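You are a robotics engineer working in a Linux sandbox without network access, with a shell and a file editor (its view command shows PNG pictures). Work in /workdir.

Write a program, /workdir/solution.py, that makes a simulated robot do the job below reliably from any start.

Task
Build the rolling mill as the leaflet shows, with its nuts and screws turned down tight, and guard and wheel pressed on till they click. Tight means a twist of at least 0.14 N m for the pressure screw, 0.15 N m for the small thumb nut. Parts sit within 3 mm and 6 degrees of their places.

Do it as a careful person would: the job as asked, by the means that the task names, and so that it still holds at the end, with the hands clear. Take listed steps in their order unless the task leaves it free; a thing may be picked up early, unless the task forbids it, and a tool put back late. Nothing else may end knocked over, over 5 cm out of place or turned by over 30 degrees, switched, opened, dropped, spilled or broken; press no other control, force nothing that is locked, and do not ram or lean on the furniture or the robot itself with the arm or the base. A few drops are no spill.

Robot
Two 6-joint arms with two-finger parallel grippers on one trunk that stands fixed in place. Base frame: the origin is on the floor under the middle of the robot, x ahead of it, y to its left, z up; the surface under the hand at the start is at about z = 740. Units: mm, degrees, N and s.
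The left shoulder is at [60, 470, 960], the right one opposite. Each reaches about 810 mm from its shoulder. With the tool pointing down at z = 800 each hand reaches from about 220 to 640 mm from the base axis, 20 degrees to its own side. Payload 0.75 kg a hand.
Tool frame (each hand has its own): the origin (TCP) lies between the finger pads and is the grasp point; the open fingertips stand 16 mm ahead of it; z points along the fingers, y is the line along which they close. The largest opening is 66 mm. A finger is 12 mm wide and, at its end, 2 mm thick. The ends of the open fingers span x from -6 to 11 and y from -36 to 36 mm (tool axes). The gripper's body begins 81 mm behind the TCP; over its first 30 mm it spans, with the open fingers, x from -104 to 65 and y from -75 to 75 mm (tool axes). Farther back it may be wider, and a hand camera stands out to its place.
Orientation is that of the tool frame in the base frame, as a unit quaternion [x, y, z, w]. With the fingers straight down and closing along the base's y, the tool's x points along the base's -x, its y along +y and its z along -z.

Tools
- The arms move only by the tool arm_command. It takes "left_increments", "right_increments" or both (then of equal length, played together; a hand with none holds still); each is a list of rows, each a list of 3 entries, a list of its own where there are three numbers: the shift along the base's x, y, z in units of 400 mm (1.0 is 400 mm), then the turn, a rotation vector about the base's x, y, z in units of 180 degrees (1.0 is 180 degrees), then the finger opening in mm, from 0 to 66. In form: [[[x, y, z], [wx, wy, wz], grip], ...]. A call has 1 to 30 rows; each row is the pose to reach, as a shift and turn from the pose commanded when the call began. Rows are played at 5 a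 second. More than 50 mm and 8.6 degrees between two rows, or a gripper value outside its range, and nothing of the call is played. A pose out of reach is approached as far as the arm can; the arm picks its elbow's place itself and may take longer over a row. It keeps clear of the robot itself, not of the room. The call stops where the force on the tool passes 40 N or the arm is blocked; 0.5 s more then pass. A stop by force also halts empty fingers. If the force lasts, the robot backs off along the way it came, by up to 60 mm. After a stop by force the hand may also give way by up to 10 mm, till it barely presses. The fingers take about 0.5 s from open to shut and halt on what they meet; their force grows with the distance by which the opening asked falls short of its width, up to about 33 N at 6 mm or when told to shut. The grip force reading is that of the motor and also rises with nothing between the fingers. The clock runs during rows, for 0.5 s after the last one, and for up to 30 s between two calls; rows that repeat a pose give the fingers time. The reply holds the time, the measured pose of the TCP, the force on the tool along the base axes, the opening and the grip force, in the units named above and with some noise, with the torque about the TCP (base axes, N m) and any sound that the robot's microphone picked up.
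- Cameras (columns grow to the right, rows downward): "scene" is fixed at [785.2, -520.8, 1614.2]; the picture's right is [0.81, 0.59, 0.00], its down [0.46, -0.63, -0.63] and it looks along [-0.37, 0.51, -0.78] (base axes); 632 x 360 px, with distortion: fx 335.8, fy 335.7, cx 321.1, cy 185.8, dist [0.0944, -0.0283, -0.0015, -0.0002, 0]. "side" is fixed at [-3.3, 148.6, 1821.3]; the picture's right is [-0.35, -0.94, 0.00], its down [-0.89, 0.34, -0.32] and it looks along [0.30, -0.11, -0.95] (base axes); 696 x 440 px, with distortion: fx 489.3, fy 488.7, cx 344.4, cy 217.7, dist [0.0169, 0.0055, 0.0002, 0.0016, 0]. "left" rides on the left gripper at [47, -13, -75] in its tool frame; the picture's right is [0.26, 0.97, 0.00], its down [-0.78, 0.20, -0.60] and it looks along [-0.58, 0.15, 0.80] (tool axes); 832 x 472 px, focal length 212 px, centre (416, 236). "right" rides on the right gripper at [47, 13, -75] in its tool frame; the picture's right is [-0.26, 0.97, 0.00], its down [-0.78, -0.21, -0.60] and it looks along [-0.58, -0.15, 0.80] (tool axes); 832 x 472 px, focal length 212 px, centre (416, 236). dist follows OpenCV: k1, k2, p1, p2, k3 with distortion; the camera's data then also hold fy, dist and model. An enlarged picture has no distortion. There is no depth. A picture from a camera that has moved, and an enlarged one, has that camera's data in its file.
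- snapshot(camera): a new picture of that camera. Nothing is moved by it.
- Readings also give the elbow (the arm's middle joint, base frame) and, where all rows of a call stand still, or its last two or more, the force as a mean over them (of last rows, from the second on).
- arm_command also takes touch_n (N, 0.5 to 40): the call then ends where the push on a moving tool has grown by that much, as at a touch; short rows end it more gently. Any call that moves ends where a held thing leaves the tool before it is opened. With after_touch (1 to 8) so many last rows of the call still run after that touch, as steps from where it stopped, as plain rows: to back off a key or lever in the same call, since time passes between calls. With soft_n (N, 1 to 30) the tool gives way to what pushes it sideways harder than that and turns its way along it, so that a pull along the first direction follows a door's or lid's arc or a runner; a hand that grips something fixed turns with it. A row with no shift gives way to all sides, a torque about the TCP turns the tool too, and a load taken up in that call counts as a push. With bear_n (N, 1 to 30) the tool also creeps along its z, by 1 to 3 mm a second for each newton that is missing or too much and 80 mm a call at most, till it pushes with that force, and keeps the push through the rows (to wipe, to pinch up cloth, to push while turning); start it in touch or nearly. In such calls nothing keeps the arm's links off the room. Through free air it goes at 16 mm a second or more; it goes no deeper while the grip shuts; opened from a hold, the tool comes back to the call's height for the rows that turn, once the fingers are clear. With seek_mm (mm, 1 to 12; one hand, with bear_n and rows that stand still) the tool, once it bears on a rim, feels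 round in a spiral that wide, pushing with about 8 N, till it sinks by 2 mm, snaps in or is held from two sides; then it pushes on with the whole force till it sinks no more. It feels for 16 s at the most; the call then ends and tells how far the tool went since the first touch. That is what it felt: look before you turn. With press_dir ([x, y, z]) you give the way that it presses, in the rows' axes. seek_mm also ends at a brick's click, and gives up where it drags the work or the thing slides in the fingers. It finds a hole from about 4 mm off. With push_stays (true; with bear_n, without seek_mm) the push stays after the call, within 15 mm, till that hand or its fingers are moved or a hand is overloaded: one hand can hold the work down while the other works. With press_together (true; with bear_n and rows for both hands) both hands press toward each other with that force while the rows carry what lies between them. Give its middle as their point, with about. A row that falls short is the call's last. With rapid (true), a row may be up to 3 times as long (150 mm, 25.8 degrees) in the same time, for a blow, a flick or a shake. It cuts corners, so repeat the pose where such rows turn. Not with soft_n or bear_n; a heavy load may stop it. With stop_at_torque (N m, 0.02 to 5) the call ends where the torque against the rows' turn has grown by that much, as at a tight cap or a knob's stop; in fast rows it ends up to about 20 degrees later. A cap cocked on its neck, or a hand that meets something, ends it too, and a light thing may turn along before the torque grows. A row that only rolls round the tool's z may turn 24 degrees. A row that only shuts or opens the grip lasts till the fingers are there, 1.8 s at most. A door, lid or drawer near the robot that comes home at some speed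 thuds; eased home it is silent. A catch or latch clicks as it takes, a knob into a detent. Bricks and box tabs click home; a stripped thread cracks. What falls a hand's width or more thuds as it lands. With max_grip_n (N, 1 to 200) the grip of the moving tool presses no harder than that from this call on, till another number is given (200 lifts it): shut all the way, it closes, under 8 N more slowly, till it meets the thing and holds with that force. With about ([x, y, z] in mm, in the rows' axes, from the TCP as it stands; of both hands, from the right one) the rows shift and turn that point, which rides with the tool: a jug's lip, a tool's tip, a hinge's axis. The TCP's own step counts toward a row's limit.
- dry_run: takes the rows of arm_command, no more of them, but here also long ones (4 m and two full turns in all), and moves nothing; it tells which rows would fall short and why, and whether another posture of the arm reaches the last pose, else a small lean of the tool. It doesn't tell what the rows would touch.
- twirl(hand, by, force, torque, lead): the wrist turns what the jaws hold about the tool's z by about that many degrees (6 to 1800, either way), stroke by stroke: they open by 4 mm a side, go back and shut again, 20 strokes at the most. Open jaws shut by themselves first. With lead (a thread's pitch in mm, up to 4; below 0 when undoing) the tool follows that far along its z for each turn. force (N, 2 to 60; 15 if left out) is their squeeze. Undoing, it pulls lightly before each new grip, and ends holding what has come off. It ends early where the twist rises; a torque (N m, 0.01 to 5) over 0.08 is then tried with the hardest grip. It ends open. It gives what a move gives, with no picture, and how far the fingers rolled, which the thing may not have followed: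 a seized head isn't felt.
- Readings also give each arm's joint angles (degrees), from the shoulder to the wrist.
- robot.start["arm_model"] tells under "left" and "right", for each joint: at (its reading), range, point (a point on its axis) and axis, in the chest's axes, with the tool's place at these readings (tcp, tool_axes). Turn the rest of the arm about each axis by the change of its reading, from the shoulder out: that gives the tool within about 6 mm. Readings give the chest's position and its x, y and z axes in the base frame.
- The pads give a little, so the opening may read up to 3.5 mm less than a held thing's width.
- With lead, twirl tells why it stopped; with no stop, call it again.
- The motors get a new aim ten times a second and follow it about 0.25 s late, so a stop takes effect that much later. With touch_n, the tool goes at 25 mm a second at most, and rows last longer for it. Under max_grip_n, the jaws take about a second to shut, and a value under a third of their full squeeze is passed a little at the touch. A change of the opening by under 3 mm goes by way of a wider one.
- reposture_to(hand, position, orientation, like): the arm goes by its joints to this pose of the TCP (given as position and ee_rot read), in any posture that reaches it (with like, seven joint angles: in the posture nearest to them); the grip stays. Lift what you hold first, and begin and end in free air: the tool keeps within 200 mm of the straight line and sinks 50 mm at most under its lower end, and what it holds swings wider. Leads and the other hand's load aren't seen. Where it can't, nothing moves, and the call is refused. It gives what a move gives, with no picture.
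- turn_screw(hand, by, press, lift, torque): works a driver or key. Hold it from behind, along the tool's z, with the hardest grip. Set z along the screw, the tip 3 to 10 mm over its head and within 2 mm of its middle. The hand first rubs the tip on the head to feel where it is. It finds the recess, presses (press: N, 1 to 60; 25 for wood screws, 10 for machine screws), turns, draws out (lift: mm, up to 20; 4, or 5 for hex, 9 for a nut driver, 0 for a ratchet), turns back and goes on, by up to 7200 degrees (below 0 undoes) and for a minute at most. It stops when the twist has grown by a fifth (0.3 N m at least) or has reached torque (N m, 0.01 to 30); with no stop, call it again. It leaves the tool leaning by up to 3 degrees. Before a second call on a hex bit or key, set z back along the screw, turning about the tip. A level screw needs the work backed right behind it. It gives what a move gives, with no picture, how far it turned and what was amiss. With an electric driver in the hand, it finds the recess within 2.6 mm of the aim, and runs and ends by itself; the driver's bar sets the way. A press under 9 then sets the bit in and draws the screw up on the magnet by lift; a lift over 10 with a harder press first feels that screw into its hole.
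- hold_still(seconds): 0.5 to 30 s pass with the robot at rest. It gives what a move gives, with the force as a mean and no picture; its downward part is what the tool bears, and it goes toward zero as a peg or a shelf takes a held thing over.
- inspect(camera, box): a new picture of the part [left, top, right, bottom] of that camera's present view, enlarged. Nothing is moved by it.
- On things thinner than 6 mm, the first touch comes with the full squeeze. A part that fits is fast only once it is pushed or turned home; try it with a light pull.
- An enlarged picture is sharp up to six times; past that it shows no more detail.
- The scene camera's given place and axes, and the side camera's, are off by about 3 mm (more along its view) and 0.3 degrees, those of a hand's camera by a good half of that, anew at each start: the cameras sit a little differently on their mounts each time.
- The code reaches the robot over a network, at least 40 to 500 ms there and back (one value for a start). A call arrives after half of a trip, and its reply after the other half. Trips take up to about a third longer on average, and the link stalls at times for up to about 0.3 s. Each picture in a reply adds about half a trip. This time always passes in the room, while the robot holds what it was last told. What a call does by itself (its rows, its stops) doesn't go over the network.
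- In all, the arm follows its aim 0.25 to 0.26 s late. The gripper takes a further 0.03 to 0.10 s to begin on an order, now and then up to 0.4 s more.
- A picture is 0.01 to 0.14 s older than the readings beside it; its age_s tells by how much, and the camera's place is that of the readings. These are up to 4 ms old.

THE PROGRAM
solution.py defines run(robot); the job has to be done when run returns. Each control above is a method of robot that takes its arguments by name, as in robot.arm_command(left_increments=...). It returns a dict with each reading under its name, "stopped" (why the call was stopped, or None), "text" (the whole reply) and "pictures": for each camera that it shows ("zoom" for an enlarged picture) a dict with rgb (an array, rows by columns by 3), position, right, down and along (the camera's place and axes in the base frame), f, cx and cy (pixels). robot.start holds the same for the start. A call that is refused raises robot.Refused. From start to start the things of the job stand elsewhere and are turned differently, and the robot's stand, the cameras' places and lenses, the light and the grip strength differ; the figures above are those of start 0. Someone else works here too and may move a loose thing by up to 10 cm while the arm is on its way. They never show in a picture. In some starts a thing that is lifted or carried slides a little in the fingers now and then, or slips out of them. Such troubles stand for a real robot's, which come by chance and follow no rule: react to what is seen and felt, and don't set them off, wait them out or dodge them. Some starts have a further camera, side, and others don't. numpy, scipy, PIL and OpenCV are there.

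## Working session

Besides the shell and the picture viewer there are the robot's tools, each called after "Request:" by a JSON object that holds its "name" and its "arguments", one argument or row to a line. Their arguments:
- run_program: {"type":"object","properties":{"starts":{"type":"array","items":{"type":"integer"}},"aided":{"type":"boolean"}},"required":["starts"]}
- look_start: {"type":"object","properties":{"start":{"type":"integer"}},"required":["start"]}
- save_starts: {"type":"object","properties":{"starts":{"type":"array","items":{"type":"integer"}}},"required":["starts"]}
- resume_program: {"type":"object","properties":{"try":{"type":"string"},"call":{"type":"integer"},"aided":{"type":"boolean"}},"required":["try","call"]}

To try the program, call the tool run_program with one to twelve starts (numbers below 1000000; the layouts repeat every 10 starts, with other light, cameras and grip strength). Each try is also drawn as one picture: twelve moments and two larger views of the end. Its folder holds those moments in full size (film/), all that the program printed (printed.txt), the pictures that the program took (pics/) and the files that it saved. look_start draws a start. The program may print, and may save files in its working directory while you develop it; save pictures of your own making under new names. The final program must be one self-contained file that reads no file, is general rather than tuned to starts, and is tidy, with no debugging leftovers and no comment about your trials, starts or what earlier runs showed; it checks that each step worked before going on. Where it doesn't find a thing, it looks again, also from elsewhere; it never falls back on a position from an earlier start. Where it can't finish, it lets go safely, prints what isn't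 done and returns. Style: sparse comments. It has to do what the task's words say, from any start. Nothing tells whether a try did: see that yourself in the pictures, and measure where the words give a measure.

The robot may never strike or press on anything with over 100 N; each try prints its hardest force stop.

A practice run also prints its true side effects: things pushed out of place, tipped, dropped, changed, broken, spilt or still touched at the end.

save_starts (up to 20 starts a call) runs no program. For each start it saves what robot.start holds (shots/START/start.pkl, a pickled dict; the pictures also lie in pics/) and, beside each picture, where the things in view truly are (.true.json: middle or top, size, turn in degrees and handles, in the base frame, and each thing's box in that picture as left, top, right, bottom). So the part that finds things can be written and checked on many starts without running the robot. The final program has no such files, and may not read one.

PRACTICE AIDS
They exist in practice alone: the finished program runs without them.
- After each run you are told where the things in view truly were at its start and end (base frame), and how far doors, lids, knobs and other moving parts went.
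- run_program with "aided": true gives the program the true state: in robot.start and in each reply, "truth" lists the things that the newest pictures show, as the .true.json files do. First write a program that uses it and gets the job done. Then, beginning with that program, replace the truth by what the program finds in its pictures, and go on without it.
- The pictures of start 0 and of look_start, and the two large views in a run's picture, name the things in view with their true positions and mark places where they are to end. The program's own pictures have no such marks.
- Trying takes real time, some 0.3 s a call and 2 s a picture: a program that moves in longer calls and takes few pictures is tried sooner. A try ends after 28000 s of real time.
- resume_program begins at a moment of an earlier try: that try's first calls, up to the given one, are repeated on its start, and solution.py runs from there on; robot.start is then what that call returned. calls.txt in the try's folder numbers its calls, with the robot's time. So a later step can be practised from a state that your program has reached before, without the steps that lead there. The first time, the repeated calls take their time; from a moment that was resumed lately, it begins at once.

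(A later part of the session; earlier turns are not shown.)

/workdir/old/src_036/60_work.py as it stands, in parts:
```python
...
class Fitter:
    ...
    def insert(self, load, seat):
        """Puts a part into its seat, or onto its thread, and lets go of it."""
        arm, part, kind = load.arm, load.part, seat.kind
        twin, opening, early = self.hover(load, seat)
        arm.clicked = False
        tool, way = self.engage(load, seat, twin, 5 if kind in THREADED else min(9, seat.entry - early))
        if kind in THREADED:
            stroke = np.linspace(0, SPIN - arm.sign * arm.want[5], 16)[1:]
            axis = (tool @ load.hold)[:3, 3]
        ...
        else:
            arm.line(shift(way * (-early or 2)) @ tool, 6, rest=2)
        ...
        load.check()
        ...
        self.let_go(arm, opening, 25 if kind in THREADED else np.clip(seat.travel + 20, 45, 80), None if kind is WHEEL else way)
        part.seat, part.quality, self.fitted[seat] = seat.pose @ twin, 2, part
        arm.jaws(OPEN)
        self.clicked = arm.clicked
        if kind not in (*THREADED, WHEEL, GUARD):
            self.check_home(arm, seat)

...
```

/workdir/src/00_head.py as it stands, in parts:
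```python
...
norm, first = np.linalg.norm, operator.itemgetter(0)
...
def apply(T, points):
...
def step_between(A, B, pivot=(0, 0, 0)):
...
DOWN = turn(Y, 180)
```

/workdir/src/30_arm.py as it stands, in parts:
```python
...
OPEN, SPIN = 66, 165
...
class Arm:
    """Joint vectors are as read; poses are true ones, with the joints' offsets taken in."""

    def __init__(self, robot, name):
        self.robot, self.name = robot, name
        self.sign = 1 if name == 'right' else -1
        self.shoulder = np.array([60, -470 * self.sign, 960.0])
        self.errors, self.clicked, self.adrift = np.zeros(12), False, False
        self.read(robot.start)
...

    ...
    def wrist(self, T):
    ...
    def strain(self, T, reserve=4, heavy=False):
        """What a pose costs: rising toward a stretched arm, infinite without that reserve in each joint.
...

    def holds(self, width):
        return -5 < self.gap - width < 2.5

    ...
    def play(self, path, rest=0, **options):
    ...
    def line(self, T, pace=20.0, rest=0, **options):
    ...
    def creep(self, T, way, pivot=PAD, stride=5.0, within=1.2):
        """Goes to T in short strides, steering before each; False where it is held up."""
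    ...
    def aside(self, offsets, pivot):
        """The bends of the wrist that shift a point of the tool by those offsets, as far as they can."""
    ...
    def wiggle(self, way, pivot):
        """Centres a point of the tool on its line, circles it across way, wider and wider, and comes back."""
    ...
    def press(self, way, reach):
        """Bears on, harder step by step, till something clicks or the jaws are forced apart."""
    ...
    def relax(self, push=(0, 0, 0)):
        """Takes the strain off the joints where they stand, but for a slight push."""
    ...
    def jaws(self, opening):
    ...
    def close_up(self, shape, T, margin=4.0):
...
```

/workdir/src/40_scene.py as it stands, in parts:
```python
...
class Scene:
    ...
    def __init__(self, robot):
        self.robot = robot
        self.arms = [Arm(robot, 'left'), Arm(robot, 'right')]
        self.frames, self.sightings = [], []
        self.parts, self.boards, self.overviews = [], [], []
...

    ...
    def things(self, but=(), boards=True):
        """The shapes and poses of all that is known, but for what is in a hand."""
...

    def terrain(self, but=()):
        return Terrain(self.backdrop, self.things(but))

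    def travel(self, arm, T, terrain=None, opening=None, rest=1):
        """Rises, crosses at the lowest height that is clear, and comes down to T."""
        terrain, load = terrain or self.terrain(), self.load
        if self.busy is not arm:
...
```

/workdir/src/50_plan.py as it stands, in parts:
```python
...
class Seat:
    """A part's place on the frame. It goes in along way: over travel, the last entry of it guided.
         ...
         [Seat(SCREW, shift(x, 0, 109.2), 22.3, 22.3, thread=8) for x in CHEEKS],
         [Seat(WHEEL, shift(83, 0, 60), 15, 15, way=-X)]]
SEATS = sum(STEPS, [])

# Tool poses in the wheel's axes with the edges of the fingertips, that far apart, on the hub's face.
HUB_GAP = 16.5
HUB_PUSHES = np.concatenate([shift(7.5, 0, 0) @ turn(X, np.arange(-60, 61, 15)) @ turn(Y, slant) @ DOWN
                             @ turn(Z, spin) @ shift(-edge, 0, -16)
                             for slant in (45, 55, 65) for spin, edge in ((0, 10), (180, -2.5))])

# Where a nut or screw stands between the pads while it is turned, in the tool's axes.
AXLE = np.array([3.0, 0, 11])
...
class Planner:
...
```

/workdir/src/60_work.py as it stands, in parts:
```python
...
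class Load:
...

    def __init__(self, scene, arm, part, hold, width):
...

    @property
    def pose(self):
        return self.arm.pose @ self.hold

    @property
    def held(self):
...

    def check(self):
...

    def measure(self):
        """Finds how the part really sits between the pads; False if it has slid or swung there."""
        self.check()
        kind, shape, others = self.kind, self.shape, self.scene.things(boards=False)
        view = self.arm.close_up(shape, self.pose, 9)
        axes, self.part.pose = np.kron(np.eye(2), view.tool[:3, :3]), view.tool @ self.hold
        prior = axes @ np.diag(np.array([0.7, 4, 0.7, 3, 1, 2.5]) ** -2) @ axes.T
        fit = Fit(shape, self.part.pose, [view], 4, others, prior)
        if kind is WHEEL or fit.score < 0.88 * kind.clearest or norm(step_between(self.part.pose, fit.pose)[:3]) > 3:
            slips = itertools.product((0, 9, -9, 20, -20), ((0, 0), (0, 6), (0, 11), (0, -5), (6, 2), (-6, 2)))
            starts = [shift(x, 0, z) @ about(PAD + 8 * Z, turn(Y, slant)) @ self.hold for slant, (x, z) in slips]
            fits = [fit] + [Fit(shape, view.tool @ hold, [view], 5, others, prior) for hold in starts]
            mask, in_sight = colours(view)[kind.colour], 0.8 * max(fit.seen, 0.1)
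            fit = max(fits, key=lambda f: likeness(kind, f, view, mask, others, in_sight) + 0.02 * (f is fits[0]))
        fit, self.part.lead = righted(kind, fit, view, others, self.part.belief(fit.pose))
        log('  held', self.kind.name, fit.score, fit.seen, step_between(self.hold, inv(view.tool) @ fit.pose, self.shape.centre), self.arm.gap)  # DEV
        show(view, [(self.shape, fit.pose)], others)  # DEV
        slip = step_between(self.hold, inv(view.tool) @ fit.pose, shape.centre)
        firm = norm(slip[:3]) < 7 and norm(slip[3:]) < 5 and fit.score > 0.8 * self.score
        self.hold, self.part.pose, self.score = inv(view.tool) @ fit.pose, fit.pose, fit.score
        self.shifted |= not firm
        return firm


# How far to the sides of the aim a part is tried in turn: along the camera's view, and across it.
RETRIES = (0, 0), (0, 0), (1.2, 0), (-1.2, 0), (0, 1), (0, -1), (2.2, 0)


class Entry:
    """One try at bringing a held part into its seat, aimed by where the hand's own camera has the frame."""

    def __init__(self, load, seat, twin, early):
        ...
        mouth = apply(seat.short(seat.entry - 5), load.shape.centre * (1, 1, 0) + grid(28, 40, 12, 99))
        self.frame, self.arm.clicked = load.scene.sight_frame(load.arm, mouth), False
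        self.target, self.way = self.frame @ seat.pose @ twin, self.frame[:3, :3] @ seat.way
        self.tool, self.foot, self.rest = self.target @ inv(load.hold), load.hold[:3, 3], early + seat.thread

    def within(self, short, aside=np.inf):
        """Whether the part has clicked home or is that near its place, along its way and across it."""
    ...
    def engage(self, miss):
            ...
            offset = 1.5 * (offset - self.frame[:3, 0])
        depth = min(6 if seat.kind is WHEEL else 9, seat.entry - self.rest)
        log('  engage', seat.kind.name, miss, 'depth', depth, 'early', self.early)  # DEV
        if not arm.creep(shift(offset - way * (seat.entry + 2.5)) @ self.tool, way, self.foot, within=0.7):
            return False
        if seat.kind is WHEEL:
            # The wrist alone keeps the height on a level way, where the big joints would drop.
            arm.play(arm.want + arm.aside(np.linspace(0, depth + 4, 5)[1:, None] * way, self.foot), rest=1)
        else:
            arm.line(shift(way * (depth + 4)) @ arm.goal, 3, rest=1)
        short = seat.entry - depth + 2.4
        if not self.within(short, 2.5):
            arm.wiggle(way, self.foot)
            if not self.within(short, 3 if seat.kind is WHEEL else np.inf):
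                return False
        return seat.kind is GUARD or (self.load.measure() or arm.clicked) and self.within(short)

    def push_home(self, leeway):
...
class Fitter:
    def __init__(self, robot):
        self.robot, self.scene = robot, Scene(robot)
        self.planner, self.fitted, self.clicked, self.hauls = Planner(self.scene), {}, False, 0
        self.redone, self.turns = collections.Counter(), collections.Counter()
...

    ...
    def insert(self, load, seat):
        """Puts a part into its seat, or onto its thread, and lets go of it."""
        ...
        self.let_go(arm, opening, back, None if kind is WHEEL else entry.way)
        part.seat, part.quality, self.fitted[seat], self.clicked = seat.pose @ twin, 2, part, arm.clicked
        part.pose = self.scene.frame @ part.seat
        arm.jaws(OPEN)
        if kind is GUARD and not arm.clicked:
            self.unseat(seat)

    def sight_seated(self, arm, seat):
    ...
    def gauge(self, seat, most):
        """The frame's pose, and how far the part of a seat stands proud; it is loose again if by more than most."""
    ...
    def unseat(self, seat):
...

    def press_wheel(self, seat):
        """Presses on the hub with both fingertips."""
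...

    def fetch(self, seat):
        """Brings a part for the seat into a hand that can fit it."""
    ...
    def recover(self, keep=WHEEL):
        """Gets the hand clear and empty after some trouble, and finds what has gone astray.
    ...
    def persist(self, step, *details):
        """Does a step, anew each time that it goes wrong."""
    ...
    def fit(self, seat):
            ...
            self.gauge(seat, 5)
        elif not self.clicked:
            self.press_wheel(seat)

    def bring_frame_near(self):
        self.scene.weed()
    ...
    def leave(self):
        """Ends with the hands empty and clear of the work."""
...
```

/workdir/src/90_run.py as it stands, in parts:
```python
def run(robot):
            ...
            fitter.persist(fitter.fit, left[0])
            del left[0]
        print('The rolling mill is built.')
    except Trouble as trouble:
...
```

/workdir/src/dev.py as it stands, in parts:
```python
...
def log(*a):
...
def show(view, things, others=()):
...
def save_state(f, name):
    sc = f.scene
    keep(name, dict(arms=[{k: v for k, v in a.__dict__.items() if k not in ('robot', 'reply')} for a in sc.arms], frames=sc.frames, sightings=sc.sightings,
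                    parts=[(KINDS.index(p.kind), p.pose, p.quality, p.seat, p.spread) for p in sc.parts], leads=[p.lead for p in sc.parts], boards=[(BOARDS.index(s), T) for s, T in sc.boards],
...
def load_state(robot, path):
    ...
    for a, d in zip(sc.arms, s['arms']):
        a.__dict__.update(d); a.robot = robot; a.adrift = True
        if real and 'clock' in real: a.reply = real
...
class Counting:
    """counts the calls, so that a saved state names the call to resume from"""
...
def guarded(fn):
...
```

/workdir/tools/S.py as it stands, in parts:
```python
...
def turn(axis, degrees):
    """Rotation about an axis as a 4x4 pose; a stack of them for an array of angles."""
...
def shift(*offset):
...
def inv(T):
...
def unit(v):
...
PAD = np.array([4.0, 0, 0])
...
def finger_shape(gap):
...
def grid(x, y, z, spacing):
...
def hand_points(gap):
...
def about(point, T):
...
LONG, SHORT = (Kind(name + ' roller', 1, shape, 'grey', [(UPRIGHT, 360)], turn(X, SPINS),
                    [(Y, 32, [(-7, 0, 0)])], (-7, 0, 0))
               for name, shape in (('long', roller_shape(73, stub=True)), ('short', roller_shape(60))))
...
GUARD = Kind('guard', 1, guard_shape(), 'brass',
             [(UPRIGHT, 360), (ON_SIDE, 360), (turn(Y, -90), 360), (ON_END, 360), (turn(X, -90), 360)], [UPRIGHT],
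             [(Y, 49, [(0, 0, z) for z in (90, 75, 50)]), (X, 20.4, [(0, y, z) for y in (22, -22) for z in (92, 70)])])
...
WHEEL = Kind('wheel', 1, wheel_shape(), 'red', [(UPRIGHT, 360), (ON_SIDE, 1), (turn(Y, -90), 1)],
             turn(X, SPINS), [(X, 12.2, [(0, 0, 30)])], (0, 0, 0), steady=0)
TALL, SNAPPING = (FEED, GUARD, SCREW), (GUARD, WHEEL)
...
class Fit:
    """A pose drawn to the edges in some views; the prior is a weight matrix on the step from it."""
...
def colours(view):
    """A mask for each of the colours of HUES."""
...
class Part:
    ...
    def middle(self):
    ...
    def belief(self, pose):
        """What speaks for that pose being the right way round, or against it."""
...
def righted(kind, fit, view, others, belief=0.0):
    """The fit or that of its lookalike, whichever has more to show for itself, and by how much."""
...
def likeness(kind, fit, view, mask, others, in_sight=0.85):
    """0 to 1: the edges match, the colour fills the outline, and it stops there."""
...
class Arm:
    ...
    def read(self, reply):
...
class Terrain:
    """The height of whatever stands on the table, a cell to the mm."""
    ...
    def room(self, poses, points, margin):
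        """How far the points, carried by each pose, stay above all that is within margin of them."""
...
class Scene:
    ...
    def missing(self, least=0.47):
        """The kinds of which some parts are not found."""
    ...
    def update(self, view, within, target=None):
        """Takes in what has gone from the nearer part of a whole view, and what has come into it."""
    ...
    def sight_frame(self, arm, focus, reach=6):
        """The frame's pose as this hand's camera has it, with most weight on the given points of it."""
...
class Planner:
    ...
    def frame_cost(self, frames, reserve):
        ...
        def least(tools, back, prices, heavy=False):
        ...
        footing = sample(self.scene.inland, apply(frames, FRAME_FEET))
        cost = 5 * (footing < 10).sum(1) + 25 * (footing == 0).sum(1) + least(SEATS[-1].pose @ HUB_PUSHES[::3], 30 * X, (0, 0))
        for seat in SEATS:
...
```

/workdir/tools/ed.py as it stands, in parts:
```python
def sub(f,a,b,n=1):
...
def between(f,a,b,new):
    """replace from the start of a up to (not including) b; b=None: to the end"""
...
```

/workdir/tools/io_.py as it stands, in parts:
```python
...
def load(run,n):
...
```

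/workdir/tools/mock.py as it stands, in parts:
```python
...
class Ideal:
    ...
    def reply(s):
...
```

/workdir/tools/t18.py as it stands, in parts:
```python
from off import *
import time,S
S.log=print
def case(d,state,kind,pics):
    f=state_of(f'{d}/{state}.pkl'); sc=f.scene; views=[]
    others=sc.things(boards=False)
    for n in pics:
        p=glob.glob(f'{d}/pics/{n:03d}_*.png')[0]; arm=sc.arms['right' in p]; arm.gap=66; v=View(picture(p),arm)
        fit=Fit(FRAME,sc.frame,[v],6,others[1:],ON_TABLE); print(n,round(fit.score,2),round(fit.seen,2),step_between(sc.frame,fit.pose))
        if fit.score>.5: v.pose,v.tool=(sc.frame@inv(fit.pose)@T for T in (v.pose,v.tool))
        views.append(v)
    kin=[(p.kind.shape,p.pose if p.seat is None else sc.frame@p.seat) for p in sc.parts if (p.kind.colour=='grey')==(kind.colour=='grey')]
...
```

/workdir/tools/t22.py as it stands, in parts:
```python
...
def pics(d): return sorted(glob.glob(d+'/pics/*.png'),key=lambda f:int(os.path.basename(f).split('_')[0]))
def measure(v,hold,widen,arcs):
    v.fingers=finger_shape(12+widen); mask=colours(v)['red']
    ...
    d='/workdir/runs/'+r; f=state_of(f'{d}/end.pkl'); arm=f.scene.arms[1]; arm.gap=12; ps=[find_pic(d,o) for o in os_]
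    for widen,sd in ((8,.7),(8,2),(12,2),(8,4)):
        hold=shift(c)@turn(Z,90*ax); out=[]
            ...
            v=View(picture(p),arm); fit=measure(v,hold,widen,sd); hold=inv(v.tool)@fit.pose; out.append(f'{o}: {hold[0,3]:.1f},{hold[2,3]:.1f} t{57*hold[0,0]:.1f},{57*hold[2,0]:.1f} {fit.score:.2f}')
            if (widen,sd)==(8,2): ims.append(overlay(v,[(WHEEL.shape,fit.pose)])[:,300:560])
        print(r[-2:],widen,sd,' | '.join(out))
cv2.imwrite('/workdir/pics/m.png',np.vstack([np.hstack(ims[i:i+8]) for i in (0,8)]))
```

View /workdir/pics/m.png

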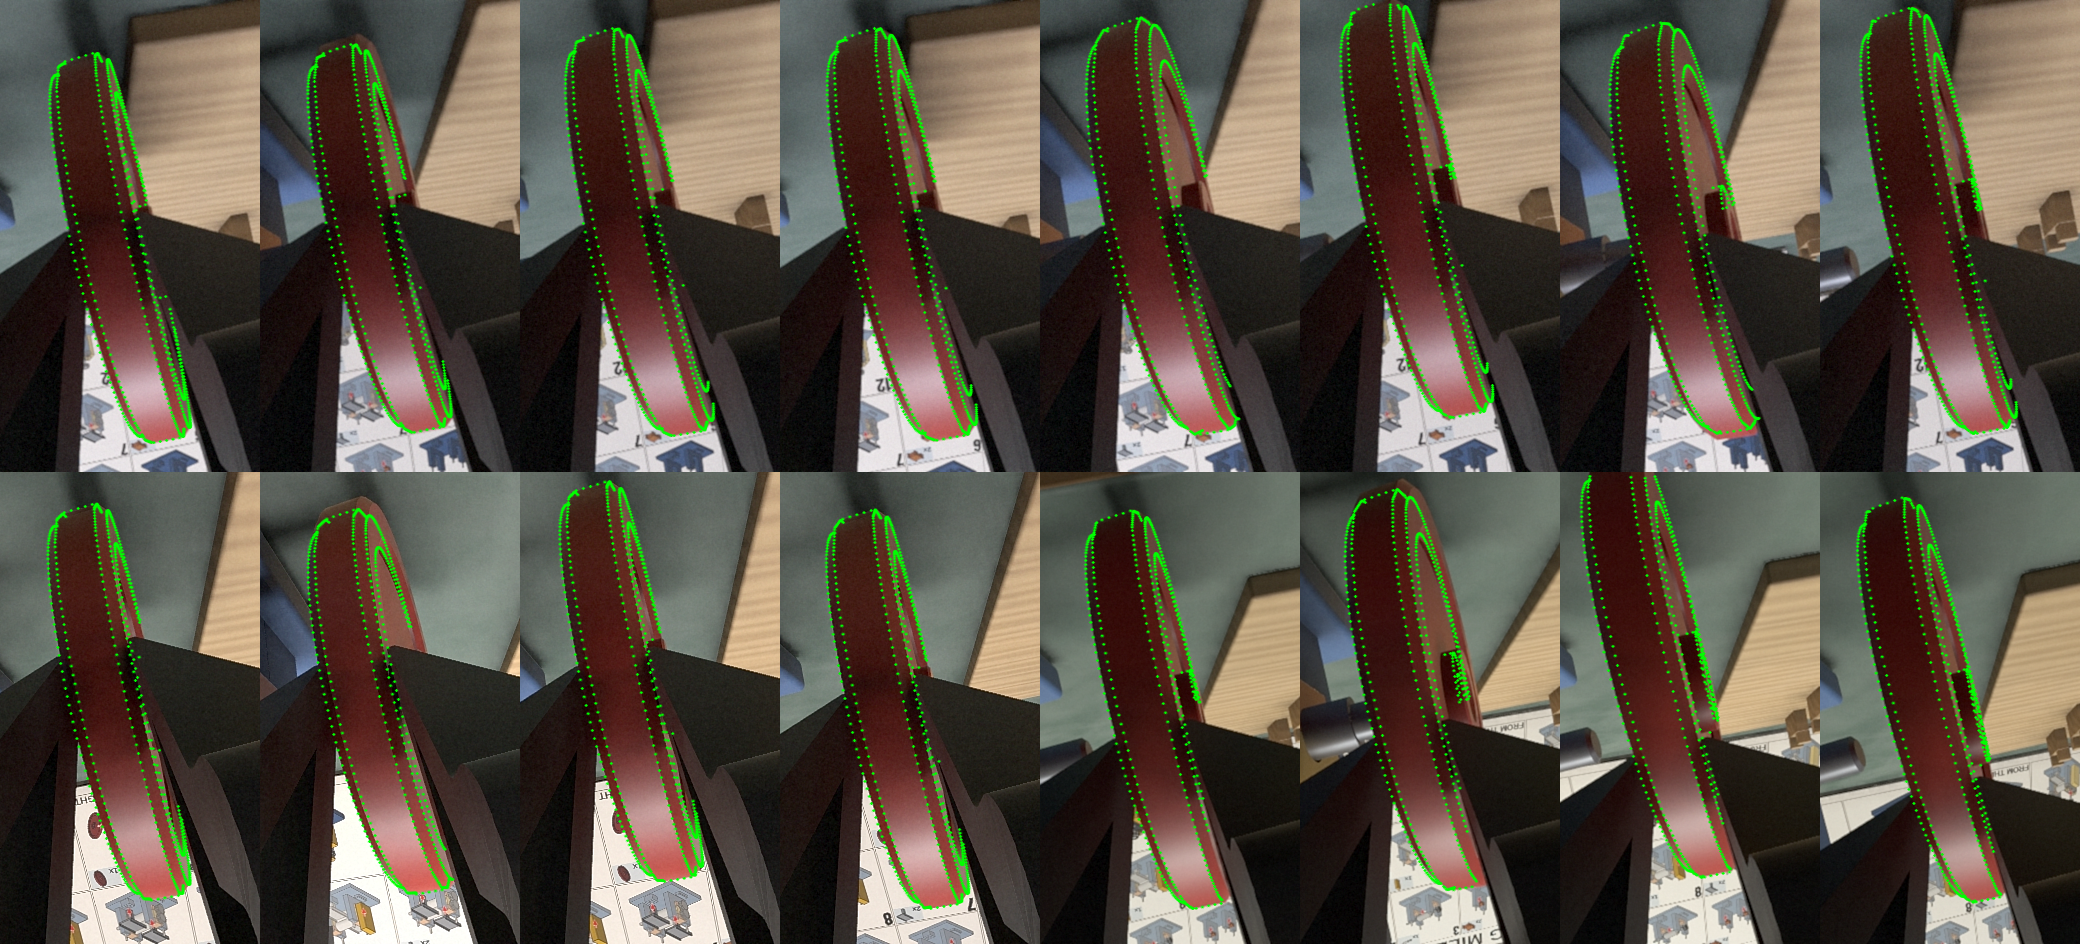

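```bash
cd /workdir/tools; python3 - <<'EOT'
s=open('t22.py').read()
a=s.index('def measure'); b=s.index('ims=[]')
s=s[:a]+'''import time
def measure(v,hold,widen,mode):
    v.fingers=finger_shape(12+widen); mask=colours(v)['red']
    axes=np.kron(np.eye(2),v.tool[:3,:3]); prior=axes@np.diag(np.array([2,4,2,3,2,2.5])**-2.)@axes.T
    fit=Fit(WHEEL.shape,v.tool@hold,[v],4,(),prior); hinge=unit(np.cross(Y,hold[:3,3]-PAD))
    slips=itertools.product((0,9,-9,20,-20),((0,0),(0,6),(0,11),(0,-5),(6,2),(-6,2)) if mode==0 else ((0,0),(0,5),(0,-5)),(0,3,-3))
    fits=[fit]+[Fit(WHEEL.shape,v.tool@shift(x,0,z)@about(PAD+8*Z,turn(Y,s)@turn(hinge,l))@hold,[v],5,(),prior) for s,(x,z),l in slips]
    ins=.8*max(fit.seen,.1); fit=max(fits,key=lambda f:likeness(WHEEL,f,v,mask,(),ins)+.02*(f is fits[0]))
    return fit
'''+s[b:]
s=s.replace("((8,.7),(8,2),(12,2),(8,4))","((4,0),(6,0),(6,1),(8,1))").replace("(widen,sd)==(8,2)","(widen,sd)==(6,1)").replace("out=[]","out=[]; t=time.time()").replace("print(r[-2:],widen,sd,","print(r[-2:],widen,sd,round((time.time()-t)/len(ps),1),")
open('t22.py','w').write(s)
EOT
python3 t22.py
```

```text
56 4 0 1.9 192: -18.6,50.5 t-0.2,0.5 0.74 | 195: -17.7,51.0 t0.7,-1.6 0.72 | 196: -16.9,51.5 t0.4,-1.4 0.74 | 197: -16.9,51.6 t0.3,-1.4 0.70 | 200: -15.8,51.8 t1.7,-3.7 0.73 | 201: -12.7,53.4 t0.2,-1.3 0.72 | 205: -11.2,53.5 t1.3,-4.0 0.72 | 206: -8.2,54.8 t0.2,-1.1 0.72
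56 6 0 1.8 192: -18.6,50.4 t-0.2,0.5 0.73 | 195: -17.8,50.9 t0.9,-1.6 0.73 | 196: -17.0,51.4 t0.4,-1.4 0.75 | 197: -17.0,51.6 t0.4,-1.4 0.71 | 200: -15.8,51.9 t1.6,-3.8 0.73 | 201: -12.7,53.3 t0.2,-1.3 0.73 | 205: -11.3,53.5 t1.4,-4.0 0.73 | 206: -8.3,54.8 t0.2,-1.1 0.72
56 6 1 0.8 192: -18.6,50.4 t-0.2,0.5 0.73 | 195: -17.7,51.0 t0.8,-1.6 0.73 | 196: -17.0,51.4 t0.4,-1.4 0.74 | 197: -17.0,51.6 t0.4,-1.4 0.71 | 200: -15.8,51.8 t1.6,-3.7 0.73 | 201: -12.7,53.3 t0.2,-1.3 0.72 | 205: -11.3,53.5 t1.4,-4.0 0.72 | 206: -8.2,54.8 t0.2,-1.1 0.72
56 8 1 0.9 192: -18.6,50.4 t-0.2,0.5 0.68 | 195: -17.7,50.8 t0.9,-1.7 0.70 | 196: -17.0,51.3 t0.5,-1.4 0.71 | 197: -17.1,51.6 t0.5,-1.4 0.68 | 200: -15.8,51.8 t1.7,-3.8 0.72 | 201: -12.7,53.2 t0.3,-1.3 0.70 | 205: -11.3,53.2 t1.4,-4.0 0.70 | 206: -8.3,54.8 t0.3,-1.1 0.71
55 4 0 1.6 190: -22.0,45.4 t0.3,-0.3 0.79 | 193: -19.5,47.3 t2.7,-4.6 0.80 | 194: -16.3,49.7 t0.0,-0.6 0.79 | 195: -16.3,49.7 t0.0,-0.6 0.81
55 6 0 1.7 190: -22.0,45.4 t0.3,-0.3 0.78 | 193: -19.5,47.4 t2.7,-4.6 0.80 | 194: -16.6,49.8 t0.1,-0.6 0.80 | 195: -16.5,49.7 t0.1,-0.6 0.80
55 6 1 0.9 190: -22.0,45.4 t0.3,-0.3 0.78 | 193: -20.3,48.3 t2.0,-3.2 0.63 | 194: -16.4,49.6 t0.0,-0.6 0.79 | 195: -16.4,49.6 t0.0,-0.6 0.79
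55 8 1 0.9 190: -22.0,45.5 t0.3,-0.3 0.78 | 193: -20.4,48.5 t2.1,-3.3 0.61 | 194: -16.4,49.8 t0.0,-0.6 0.78 | 195: -16.4,49.6 t0.0,-0.6 0.78
43 4 0 1.7 239: -7.9,55.2 t-0.1,-0.2 0.76 | 242: -3.3,56.5 t0.4,-4.7 0.75 | 243: 5.7,57.6 t0.0,-0.5 0.74 | 244: 7.7,57.6 t0.1,-0.3 0.75
43 6 0 1.7 239: -7.9,55.2 t-0.0,-0.2 0.77 | 242: -3.3,56.1 t0.5,-4.7 0.75 | 243: 5.7,57.7 t0.0,-0.5 0.74 | 244: 7.7,57.7 t0.1,-0.3 0.74
43 6 1 0.9 239: -7.9,55.2 t-0.0,-0.2 0.77 | 242: -3.3,56.1 t0.5,-4.7 0.75 | 243: 5.7,57.5 t0.1,-0.5 0.74 | 244: 7.7,57.5 t0.1,-0.3 0.75
43 8 1 0.9 239: -7.9,55.3 t-0.1,-0.2 0.78 | 242: -3.3,56.2 t0.4,-4.7 0.76 | 243: 5.7,57.7 t0.1,-0.5 0.74 | 244: 7.7,57.5 t0.1,-0.3 0.75
```

```bash
cd /workdir/tools; python3 - <<'EOT'
from off import *
T,w,c,b=WHEEL.grasps; H=inv(T); print(len(T))
rows=sorted({(round(h[0,3]),round(h[2,3]),round(float(k),1)) for h,k in zip(H,c) if h[1,0]>0})
print(' '.join(f'({x},{z}):{k}' for x,z,k in rows))
EOT
```

```text
290
(-26,35):2.4 (-26,36):2.4 (-26,41):2.5 (-26,41):2.6 (-26,42):2.6 (-26,45):2.9 (-26,45):3.0 (-26,46):3.4 (-26,47):3.7 (-26,48):5.1 (-26,49):5.4 (-26,49):7.3 (-24,34):2.4 (-24,36):2.4 (-24,40):2.5 (-24,42):2.6 (-24,44):2.6 (-24,46):2.8 (-24,46):3.0 (-24,48):3.5 (-24,48):4.7 (-24,50):7.3 (-22,29):2.5 (-22,35):2.4 (-22,37):2.4 (-22,39):2.5 (-22,41):2.5 (-22,43):2.5 (-22,47):2.8 (-22,49):3.5 (-22,51):5.1 (-19,25):3.8 (-19,31):2.6 (-19,35):2.5 (-19,37):2.5 (-19,39):2.5 (-19,39):2.6 (-19,45):2.5 (-19,49):3.1 (-19,51):4.5 (-19,53):7.0 (-15,27):3.6 (-15,31):2.7 (-15,33):2.6 (-15,35):2.6 (-15,39):2.6 (-15,45):2.6 (-15,49):2.6 (-15,51):3.0 (-15,53):4.3 (-11,30):3.3 (-11,32):2.8 (-11,42):2.6 (-11,48):2.6 (-11,52):3.0 (-11,54):4.1 (-11,56):6.4 (-6,42):2.7 (-6,48):2.6 (-6,52):2.6 (-6,54):3.9 (-6,56):5.9 (-1,42):2.7 (-1,48):2.7 (-1,52):2.6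 (-1,54):2.9 (-1,56):3.9 (4,42):2.8 (4,48):2.7 (4,52):2.7 (4,54):3.0 (4,56):4.0 (9,42):2.7 (9,48):2.7 (9,52):2.6 (9,54):2.9 (9,56):3.9 (14,42):2.7 (14,48):2.6 (14,52):2.6 (14,54):3.9 (14,56):5.9 (19,30):3.3 (19,32):2.8 (19,42):2.6 (19,48):2.6 (19,52):3.0 (19,54):4.1 (19,56):6.4 (23,27):3.6 (23,31):2.7 (23,33):2.6 (23,35):2.6 (23,39):2.6 (23,45):2.6 (23,49):2.6 (23,51):3.0 (23,53):4.3 (27,25):3.8 (27,31):2.6 (27,35):2.5 (27,37):2.5 (27,39):2.5 (27,39):2.6 (27,45):2.5 (27,49):3.1 (27,51):4.5 (27,53):7.0 (30,29):2.5 (30,35):2.4 (30,37):2.4 (30,39):2.5 (30,41):2.5 (30,43):2.5 (30,47):2.8 (30,49):3.5 (30,51):5.1 (32,34):2.4 (32,36):2.4 (32,40):2.5 (32,42):2.6 (32,44):2.6 (32,46):2.8 (32,46):3.0 (32,48):3.5 (32,48):4.7 (32,50):7.3 (34,35):2.4 (34,36):2.4 (34,41):2.5 (34,41):2.6 (34,42):2.6 (34,45):2.9 (34,45):3.0 (34,46):3.4 (34,47):3.7 (34,48):5.1 (34,49):5.4 (34,49):7.3
```

```bash
cd /workdir && cat > /tmp/e.py <<'EOT'
import sys; sys.path.insert(0,'/workdir/tools')
from ed import *
# sounds are the robot's, not an arm's
sub('30_arm.py','''    def __init__(self, robot, name):
        self.robot, self.name = robot, name
''','''    def __init__(self, robot, name, sounds):
        self.robot, self.name, self.sounds = robot, name, sounds
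''')
sub('30_arm.py','self.errors, self.clicked, self.adrift = np.zeros(12), False, False','self.errors, self.adrift = np.zeros(12), False')
sub('30_arm.py','''        for sound in re.findall(r'\\b(snap|click|pop)', ' '.join(re.findall('heard:.*', reply['text']))):
            self.clicked = sound != 'pop'
''','''        """A catch snaps or clicks as it takes, and pops as it lets go."""
        self.sounds += re.findall(r'\\b(snap|click|pop)', ' '.join(re.findall('heard:.*', reply['text'])))
''')
sub('30_arm.py','''    def holds(self, width):''','''    @property
    def clicked(self):
        return self.sounds[-1:] in (['snap'], ['click'])

    def holds(self, width):''')
sub('40_scene.py','''        self.robot = robot
        self.arms = [Arm(robot, 'left'), Arm(robot, 'right')]
''','''        self.robot, self.sounds = robot, []
        self.arms = [Arm(robot, name, self.sounds) for name in ('left', 'right')]
''')
sub('40_scene.py','''    def terrain(self, but=()):
        return Terrain(self.backdrop, self.things(but))
''','''    def terrain(self, but=()):
        """The fitted guard gets a wider berth: a brush undoes its catch."""
        berth = [(GUARD.shape, self.frame @ shift(1.5, 0, 4) @ part.seat) for part in self.parts
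                 if part.kind is GUARD and part.seat is not None and part not in but]
        return Terrain(self.backdrop, self.things(but) + berth)
''')
sub('50_plan.py','Seat(WHEEL, shift(83, 0, 60), 15','Seat(WHEEL, shift(83, 0, 59.3), 15')
between('50_plan.py','# Tool poses in the wheel','# Where a nut or screw stands','''

def pushes(point, rolls, slants):
    """Tool poses, in a part's axes, that have the leading edges of the fingertips at a point of it."""
    return np.concatenate([shift(point) @ turn(X, rolls) @ turn(Y, slant) @ DOWN @ turn(Z, spin) @ shift(-edge, 0, -16)
                           for slant in slants for spin, edge in ((0, 10), (180, -2.5))])


PUSHES = {WHEEL: pushes((7.5, 0, 0), np.arange(-60, 61, 15), (45, 55, 65)),
          GUARD: pushes((-5, 0, 101), (-24, -12, 0, 12, 24), (-12, -22, -32, -42))}
PUSH_GAP = 16.5

''')
sub('50_plan.py','''least(SEATS[-1].pose @ HUB_PUSHES[::3], 30 * X, (0, 0))''','''least(SEATS[-1].pose @ PUSHES[WHEEL][::3], 30 * X, (0, 0))''')
between('60_work.py','    def measure(self):','# How far to the sides','''    def measure(self):
        """Finds how the part really sits between the pads; False if it has slid or swung there."""
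        self.check()
        kind, shape, others = self.kind, self.shape, self.scene.things(boards=False)
        view, lean, leans = self.arm.close_up(shape, self.pose, 9), 0.7, (0,)
        if kind is WHEEL:
            # Its rim gives the pads little purchase, and its far end shows through the slit between them.
            view.fingers, lean, leans = finger_shape(round(self.arm.gap) + 6), 2, (0, 3, -3)
        axes, self.part.pose = np.kron(np.eye(2), view.tool[:3, :3]), view.tool @ self.hold
        prior = axes @ np.diag(np.array([lean, 4, lean, 3, max(lean, 1), 2.5]) ** -2) @ axes.T
        fit = Fit(shape, self.part.pose, [view], 4, others, prior)
        if kind is WHEEL or fit.score < 0.88 * kind.clearest or norm(step_between(self.part.pose, fit.pose)[:3]) > 3:
            hinge = unit(np.cross(Y, self.hold[:3, 3] - PAD))
            starts = [shift(x, 0, z) @ about(PAD + 8 * Z, turn(Y, slant) @ turn(hinge, lean)) @ self.hold
                      for slant in (0, 9, -9, 20, -20) for lean in leans
                      for x, z in ((0, 0), (0, 6), (0, 11), (0, -5), (6, 2), (-6, 2))]
            fits = [fit] + [Fit(shape, view.tool @ hold, [view], 5, others, prior) for hold in starts]
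            mask, in_sight = colours(view)[kind.colour], 0.8 * max(fit.seen, 0.1)
            fit = max(fits, key=lambda f: likeness(kind, f, view, mask, others, in_sight) + 0.02 * (f is fits[0]))
        if not self.score:
            fit, self.part.lead = righted(kind, fit, view, others, self.part.belief(fit.pose))
        log('  held', self.kind.name, fit.score, fit.seen, step_between(self.hold, inv(view.tool) @ fit.pose, self.shape.centre), self.arm.gap, (inv(view.tool) @ fit.pose)[:3, 3])  # DEV
        show(view, [(self.shape, fit.pose)], others)  # DEV
        slip = step_between(self.hold, inv(view.tool) @ fit.pose, shape.centre)
        firm = norm(slip[:3]) < 7 and norm(slip[3:]) < 5 and fit.score > 0.8 * self.score
        self.hold, self.part.pose, self.score = inv(view.tool) @ fit.pose, fit.pose, fit.score
        self.shifted |= not firm
        return firm


''')
sub('60_work.py','''        self.frame, self.arm.clicked = load.scene.sight_frame(load.arm, mouth), False
''','''        self.frame = load.scene.sight_frame(load.arm, mouth)
        if seat.kind in SNAPPING:
            load.scene.sounds.clear()
''')
sub('60_work.py','''        depth = min(6 if seat.kind is WHEEL else 9, seat.entry - self.rest)
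        log('  engage', seat.kind.name, miss, 'depth', depth, 'early', self.early)  # DEV
        if not arm.creep(shift(offset - way * (seat.entry + 2.5)) @ self.tool, way, self.foot, within=0.7):
            return False
        if seat.kind is WHEEL:
            # The wrist alone keeps the height on a level way, where the big joints would drop.
            arm.play(arm.want + arm.aside(np.linspace(0, depth + 4, 5)[1:, None] * way, self.foot), rest=1)
        else:
            arm.line(shift(way * (depth + 4)) @ arm.goal, 3, rest=1)
        short = seat.entry - depth + 2.4
        if not self.within(short, 2.5):
            arm.wiggle(way, self.foot)
            if not self.within(short, 3 if seat.kind is WHEEL else np.inf):
                return False
        return seat.kind is GUARD or (self.load.measure() or arm.clicked) and self.within(short)
''','''        depth = min(9, seat.entry - self.rest)
        log('  engage', seat.kind.name, miss, 'depth', depth, 'early', self.early)  # DEV
        if not arm.creep(shift(offset - way * (seat.entry + 2.5)) @ self.tool, way, self.foot, within=0.7):
            return False
        if seat.kind is WHEEL:
            return self.slip_on()
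        arm.line(shift(way * (depth + 4)) @ arm.goal, 3, rest=1)
        short = seat.entry - depth + 2.4
        if not self.within(short, 2.5):
            arm.wiggle(way, self.foot)
            if not self.within(short):
                return False
        return seat.kind is GUARD or (self.load.measure() or arm.clicked) and self.within(short)

    def slip_on(self):
        """Takes the wheel onto its stub with the wrist alone, which keeps the height where the big joints would drop."""
        arm, short = self.arm, self.seat.entry - 5
        arm.play(arm.want + arm.aside(np.linspace(0, 10, 5)[1:, None] * self.way, self.foot), rest=1)
        self.load.measure()
        if not self.within(short, 2.5) and self.within(short + 3, 2.5):
            arm.wiggle(self.way, self.foot)
            self.load.measure()
        return self.within(short, 2.5)
''')
sub('60_work.py','''self.planner, self.fitted, self.clicked, self.hauls = Planner(self.scene), {}, False, 0''','''self.planner, self.fitted, self.hauls = Planner(self.scene), {}, 0''')
sub('60_work.py','''        part.seat, part.quality, self.fitted[seat], self.clicked = seat.pose @ twin, 2, part, arm.clicked
        part.pose = self.scene.frame @ part.seat
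        arm.jaws(OPEN)
        if kind is GUARD and not arm.clicked:
            self.unseat(seat)
''','''        part.seat, part.quality, self.fitted[seat] = seat.pose @ twin, 2, part
        part.pose = self.scene.frame @ part.seat
        arm.jaws(OPEN)
''')
between('60_work.py','    def press_wheel(self, seat):','    def fetch(self, seat):','''    def press_on(self, seat):
        """Presses on the guard's top or the wheel's hub with both fingertips till it clicks."""
        scene, poses = self.scene, seat.pose @ PUSHES[seat.kind]
        terrain = scene.terrain([part for part in scene.parts if part.kind in (seat.kind, LONG)])
        tools, out = scene.frame @ poses, shift(scene.frame[:3, :3] @ seat.way * -30)
        steep = np.where(terrain.room(tools, hand_points(PUSH_GAP), 6) > 5, 5 * tools[:, 2, 2], np.inf)
        costs = [arm.strain(tools) + arm.strain(out @ tools) + steep
                 + (np.maximum(norm(arm.wrist(tools), axis=1) - 480, 0) / 40) ** 2 for arm in scene.arms]
        side, k = np.unravel_index(np.argmin(costs), (2, len(tools)))
        log('press on', side, k, np.min(costs, 1), tools[k][:3, 2])  # DEV
        arm = scene.arms[side]
        for _ in range(2 if costs[side][k] < np.inf else 0):
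            scene.travel(arm, out @ tools[k], opening=PUSH_GAP, rest=3)
            frame = scene.sight_frame(arm, 0.75 * apply(poses[k], 16 * Z) + grid(30, 45, 45, 99))
            tool, way = frame @ poses[k], frame[:3, :3] @ seat.way
            arm.creep(shift(-way * 10) @ tool, way, 16 * Z)
            arm.line(tool, 3, rest=1)
            arm.press(way, 20)
            log('  pressed', step_between(tool, arm.pose), arm.force, arm.clicked)  # DEV
            arm.relax()
            arm.line(out @ tool, 8, rest=2)
            if arm.clicked:
                return
            arm.jaws(OPEN)
            self.gauge(seat, seat.entry)
        self.unseat(seat)

''')
sub('60_work.py','''        elif not self.clicked:
            self.press_wheel(seat)
''','''        else:
            if not self.scene.arms[0].clicked:
                self.press_on(seat)
            self.scene.sounds.clear()
''')
sub('90_run.py','''            del left[0]
''','''            left[:1] = fitter.popped()
''')
sub('60_work.py','''    def bring_frame_near(self):''','''    def popped(self):
        """The seat of a part that has been heard to spring from its catch, if any."""
        return [seat for seat in self.fitted if seat.kind in SNAPPING and self.scene.sounds[-1:] == ['pop']][-1:]

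    def bring_frame_near(self):''')
sub('dev.py',"if k not in ('robot', 'reply')","if k not in ('robot', 'reply', 'sounds')")
sub('dev.py',"a.__dict__.update(d); a.robot","d.pop('clicked', 0); a.__dict__.update(d); a.robot")
EOT
python3 /tmp/e.py; cat > mains/m7.py <<'EOT'


def run(robot):
    f=Fitter(Counting(robot)); sc=f.scene
    def go():
        f.persist(f.get_bearings); log('missing',[k.name for k in sc.missing()],[(p.kind.name[:5],p.middle.round().tolist(),round(float(p.quality),2),round(float(min(p.lead,999)))) for p in sc.parts])
        save_state(f,'surveyed')
        try: f.persist(f.bring_frame_near)
        except Trouble as t: log('FAILED haul',t)
        save_state(f,'hauled'); fails=0; left=list(SEATS)
        while left:
            seat=left[0]; i=SEATS.index(seat)
            try: f.persist(f.fit,seat); log('DONE',i,seat.kind.name,max(a.reply['clock'] for a in sc.arms))
            except Trouble as t:
                log('FAILED',i,seat.kind.name,t); print('FAILED',i,t); fails+=1; save_state(f,f'failed{i}')
                if fails>1 or i<6 or i==19: break
                f.recover(None); sc.sounds.clear()
            left[:1]=f.popped()
        f.leave(); print('END',len(f.fitted),fails)
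    guarded(go)
EOT
python3 build.py mains/m7.py && python3 tools/lint.py; grep -n "^def turn" -A12 src/00_head.py; grep -n "^def unit" -A4 src/00_head.py; G='creep\|home' tools/P 41 56 560 600; G='creep\|home' tools/P 41 56 990 1045
```

```text
2674 lines
undefined HUB_PUSHES in frame_cost
undefined HUB_PUSHES in press_wheel
undefined HUB_GAP in press_wheel
undefined HUB_GAP in press_wheel
attribute? f popped 2672
attribute? holds items 2620
29:def turn(axis, degrees):
30-    """Rotation about an axis as a 4x4 pose; a stack of them for an array of angles."""
31-    angles = np.radians(np.asarray(degrees, float))[..., None, None]
32-    k = np.zeros((4, 4))
33-    k[:3, :3] = np.cross(np.eye(3), unit(axis))
34-    return np.eye(4) + np.sin(angles) * k + (1 - np.cos(angles)) * (k @ k)
35-
36-
37-def shift(*offset):
38-    offset = np.asarray(offset[0] if len(offset) == 1 else offset, float)
39-    T = np.tile(np.eye(4), offset.shape[:-1] + (1, 1))
40-    T[..., :3, 3] = offset
41-    return T
54:def unit(v):
55-    v = np.asarray(v, float)
56-    return v / (norm(v, axis=-1, keepdims=True) + 1e-12)
57-
58-
 within half bearing in 3.19 short 17.81 < 14.40 aside 0.63 [0.28 0.63 17.81] [1.9 -6.6 3.6] False
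 within half bearing in 8.57 short 12.43 < 14.40 aside 0.79 [-0. 0.81 12.43] [-5.3 23.3 -3.6] False
 righted half bearing 15.48 60.00
 held half bearing 0.87 0.34 [0.13 -0.24 -0.09 0.02 -0.07 -0.1] 24.50
 [o071] within half bearing in 8.51 short 12.49 < 14.40 aside 0.73 [-0.1 0.75 12.49] [-5.3 23.3 -3.6] False
 within half bearing in 9.49 short 11.51 < 12.00 aside 0.52 [0.42 0.38 11.5] [2.5 -4.7 2.4] False
 within half bearing in 9.49 short 11.51 < 13.50 aside 0.52 [0.42 0.38 11.5] [2.5 -4.7 2.4] False
 frame 0.74 0.37 [-0.16 0.15 -0.46 2.09 -1.86 0.33]
 [o072] [o073] [o074]gauge half bearing [0.51 0.56 0.84 0.84 0.39 0.35 0.28] 0.86 [-0.24 -4.8 -0.11 -0.55 -0.35 9.65] ray 50.02
 frame 0.72 0.34 [-0.11 -0.08 -0.39 2.53 -2.67 0.3]
 [o075] [o076] [o077]gauge half bearing [0.35 0.3 0.87 0.88 0.88 0.26 0.31] 0.88 [-0.54 -6.31 -0.24 -0.59 -0.18 9.77] ray 46.37
 frame 0.75 0.46 [-0.13 0.01 -0.03 -1. 0.87 -0.56]
 [o078] [o079] [o080]gauge half bearing [0.39 0.39 0.88 0.88 0.87 0.26 0.24] 0.91 [-0.88 -6.01 -0.23 -0.78 -0.09 9.8] ray 44.14
 frame 0.74 0.22 [-0.5 0.11 -0.17 -1.85 1.69 -1.]
 [o081] [o082] [o083]gauge half bearing [0.24 0.29 0.8 0.8 0.79 0.29 0.21] 0.87 [-0.86 -6.09 -0.04 -0.67 0.11 9.98] ray 59.38
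UNSEAT half bearing
TROUBLE the half bearing is not in its place
route half bearing 3.35 right seat 302.70
 examine half bearing 0.80 [0.88 0.83 0.81] [0.48 0.29 0.62 -0.25 1.35 1.51]
 righted half bearing 29.06 0.00
 [o084]pick right half bearing [383.64 -56.76 851.96] cost 0.13 1.57 1.64 tilt 31.25 open 37.00 25 askew 0 lead 29.06
 gap 24.50 [-9. -12.7 0.8]
DONE 15 nut 1390.20
route nut 27.16 right [491.5 -494.25 751.22] 1390.20
 examine nut 0.79 [0.8 0.99 0. 1.] [0.99 -0.41 2.46 3.06 3.34 -8.61]
 righted nut 25.77 6.31
 [o158]pick right nut [651.86 -321.49 744.63] cost 6.63 3.19 4.85 tilt 38.52 open 27.30 22.30 askew 0 lead 32.08
 gap 21.90 [-9.1 -3. 5.1]
 righted nut 12.51 32.08
 held nut 0.74 0.78 [0.22 8.72 0.15 -2.68 -0.13 1.34] 21.90
 [o159]TROUBLE the nut cannot be put down as it is held
 righted nut 20.92 44.58
 held nut 0.83 0.80 [0.24 -0.04 0.16 0.1 -0.04 -0.24] 21.90
 [o160]set down nut [0.15 0.53 0.22 -2.22 -0.54 -1.82] [-7.4 -0.2 4.2]
 examine nut 0.84 [0.88 0.93 0. 1.] [-1.87 6.59 0.17 1.29 0.21 -4.08]
 righted nut 27.89 60.00
 [o161] examine nut 0.85 [0.89 0.91 0. 1.] [0.18 -3.62 0.17 0.37 0.25 0.14]
 righted nut 30.66 60.00
 [o162]TROUBLE there is no way to bring a nut to its place
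 examine nut 0.81 [0.83 0.94 0. 1.] [-1.66 0.17 -0.47 0.11 -0.67 0.76]
 righted nut 16.57 60.00
 [o163]TROUBLE there is no way to bring a nut to its place
route nut 28.23 right [324.5 -141.75 751.22] 1451.80
 examine nut 0.79 [0.8 0.98 0. 1.] [2.67 -2.68 -0.63 -0.09 0.88 0.49]
 righted nut 23.85 60.00
 [o164] spot dark [293.12 -505.06 750.] None
pick right nut [497.34 -497.89 743.08] cost 6.71 3.19 3.09 tilt 38.87 open 27.30 22.30 askew 0 lead 83.85
 gap 21.40 [-9.4 1.9 4.4]
 righted nut 9.90 60.00
 held nut 0.71 0.79 [0.21 1.49 0.1 -0.63 0.37 -2.86] 21.40
 [o165]set down nut [-0.03 -0.36 -0.12 1.1 0.12 -0.12] [-8. -6.3 7.5]
 examine nut 0.67 [0.69 0.95 0. 1.] [-0.08 2.57 0.22 0.73 0.27 -1.15]
 righted nut 4.74 60.00
 [o166]route nut 10.72 right seat 1495.80
 examine nut 0.75 [0.75 0.99 0. 1.] [1.76 -1.19 -0.84 -1.45 3.24 1.85]Traceback (most recent call last):
  File "/tmp/e.py", line 47, in <module>
    sub('50_plan.py','''least(SEATS[-1].pose @ HUB_PUSHES[::3], 30 * X, (0, 0))''','''least(SEATS[-1].pose @ PUSHES[WHEEL][::3], 30 * X, (0, 0))''')
    ~~~^^^^^^^^^^^^^^^^^^^^^^^^^^^^^^^^^^^^^^^^^^^^^^^^^^^^^^^^^^^^^^^^^^^^^^^^^^^^^^^^^^^^^^^^^^^^^^^^^^^^^^^^^^^^^^^^^^^^^^^^^^^^^^^^^^^^^^^^^^^^^
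  File "/workdir/tools/ed.py", line 3, in sub
    t=open(f).read(); assert a in t,(f,a); open(f,'w').write(t.replace(a,b,n))
                             ^^^^^^
AssertionError: ('/workdir/src/50_plan.py', 'least(SEATS[-1].pose @ HUB_PUSHES[::3], 30 * X, (0, 0))')
```

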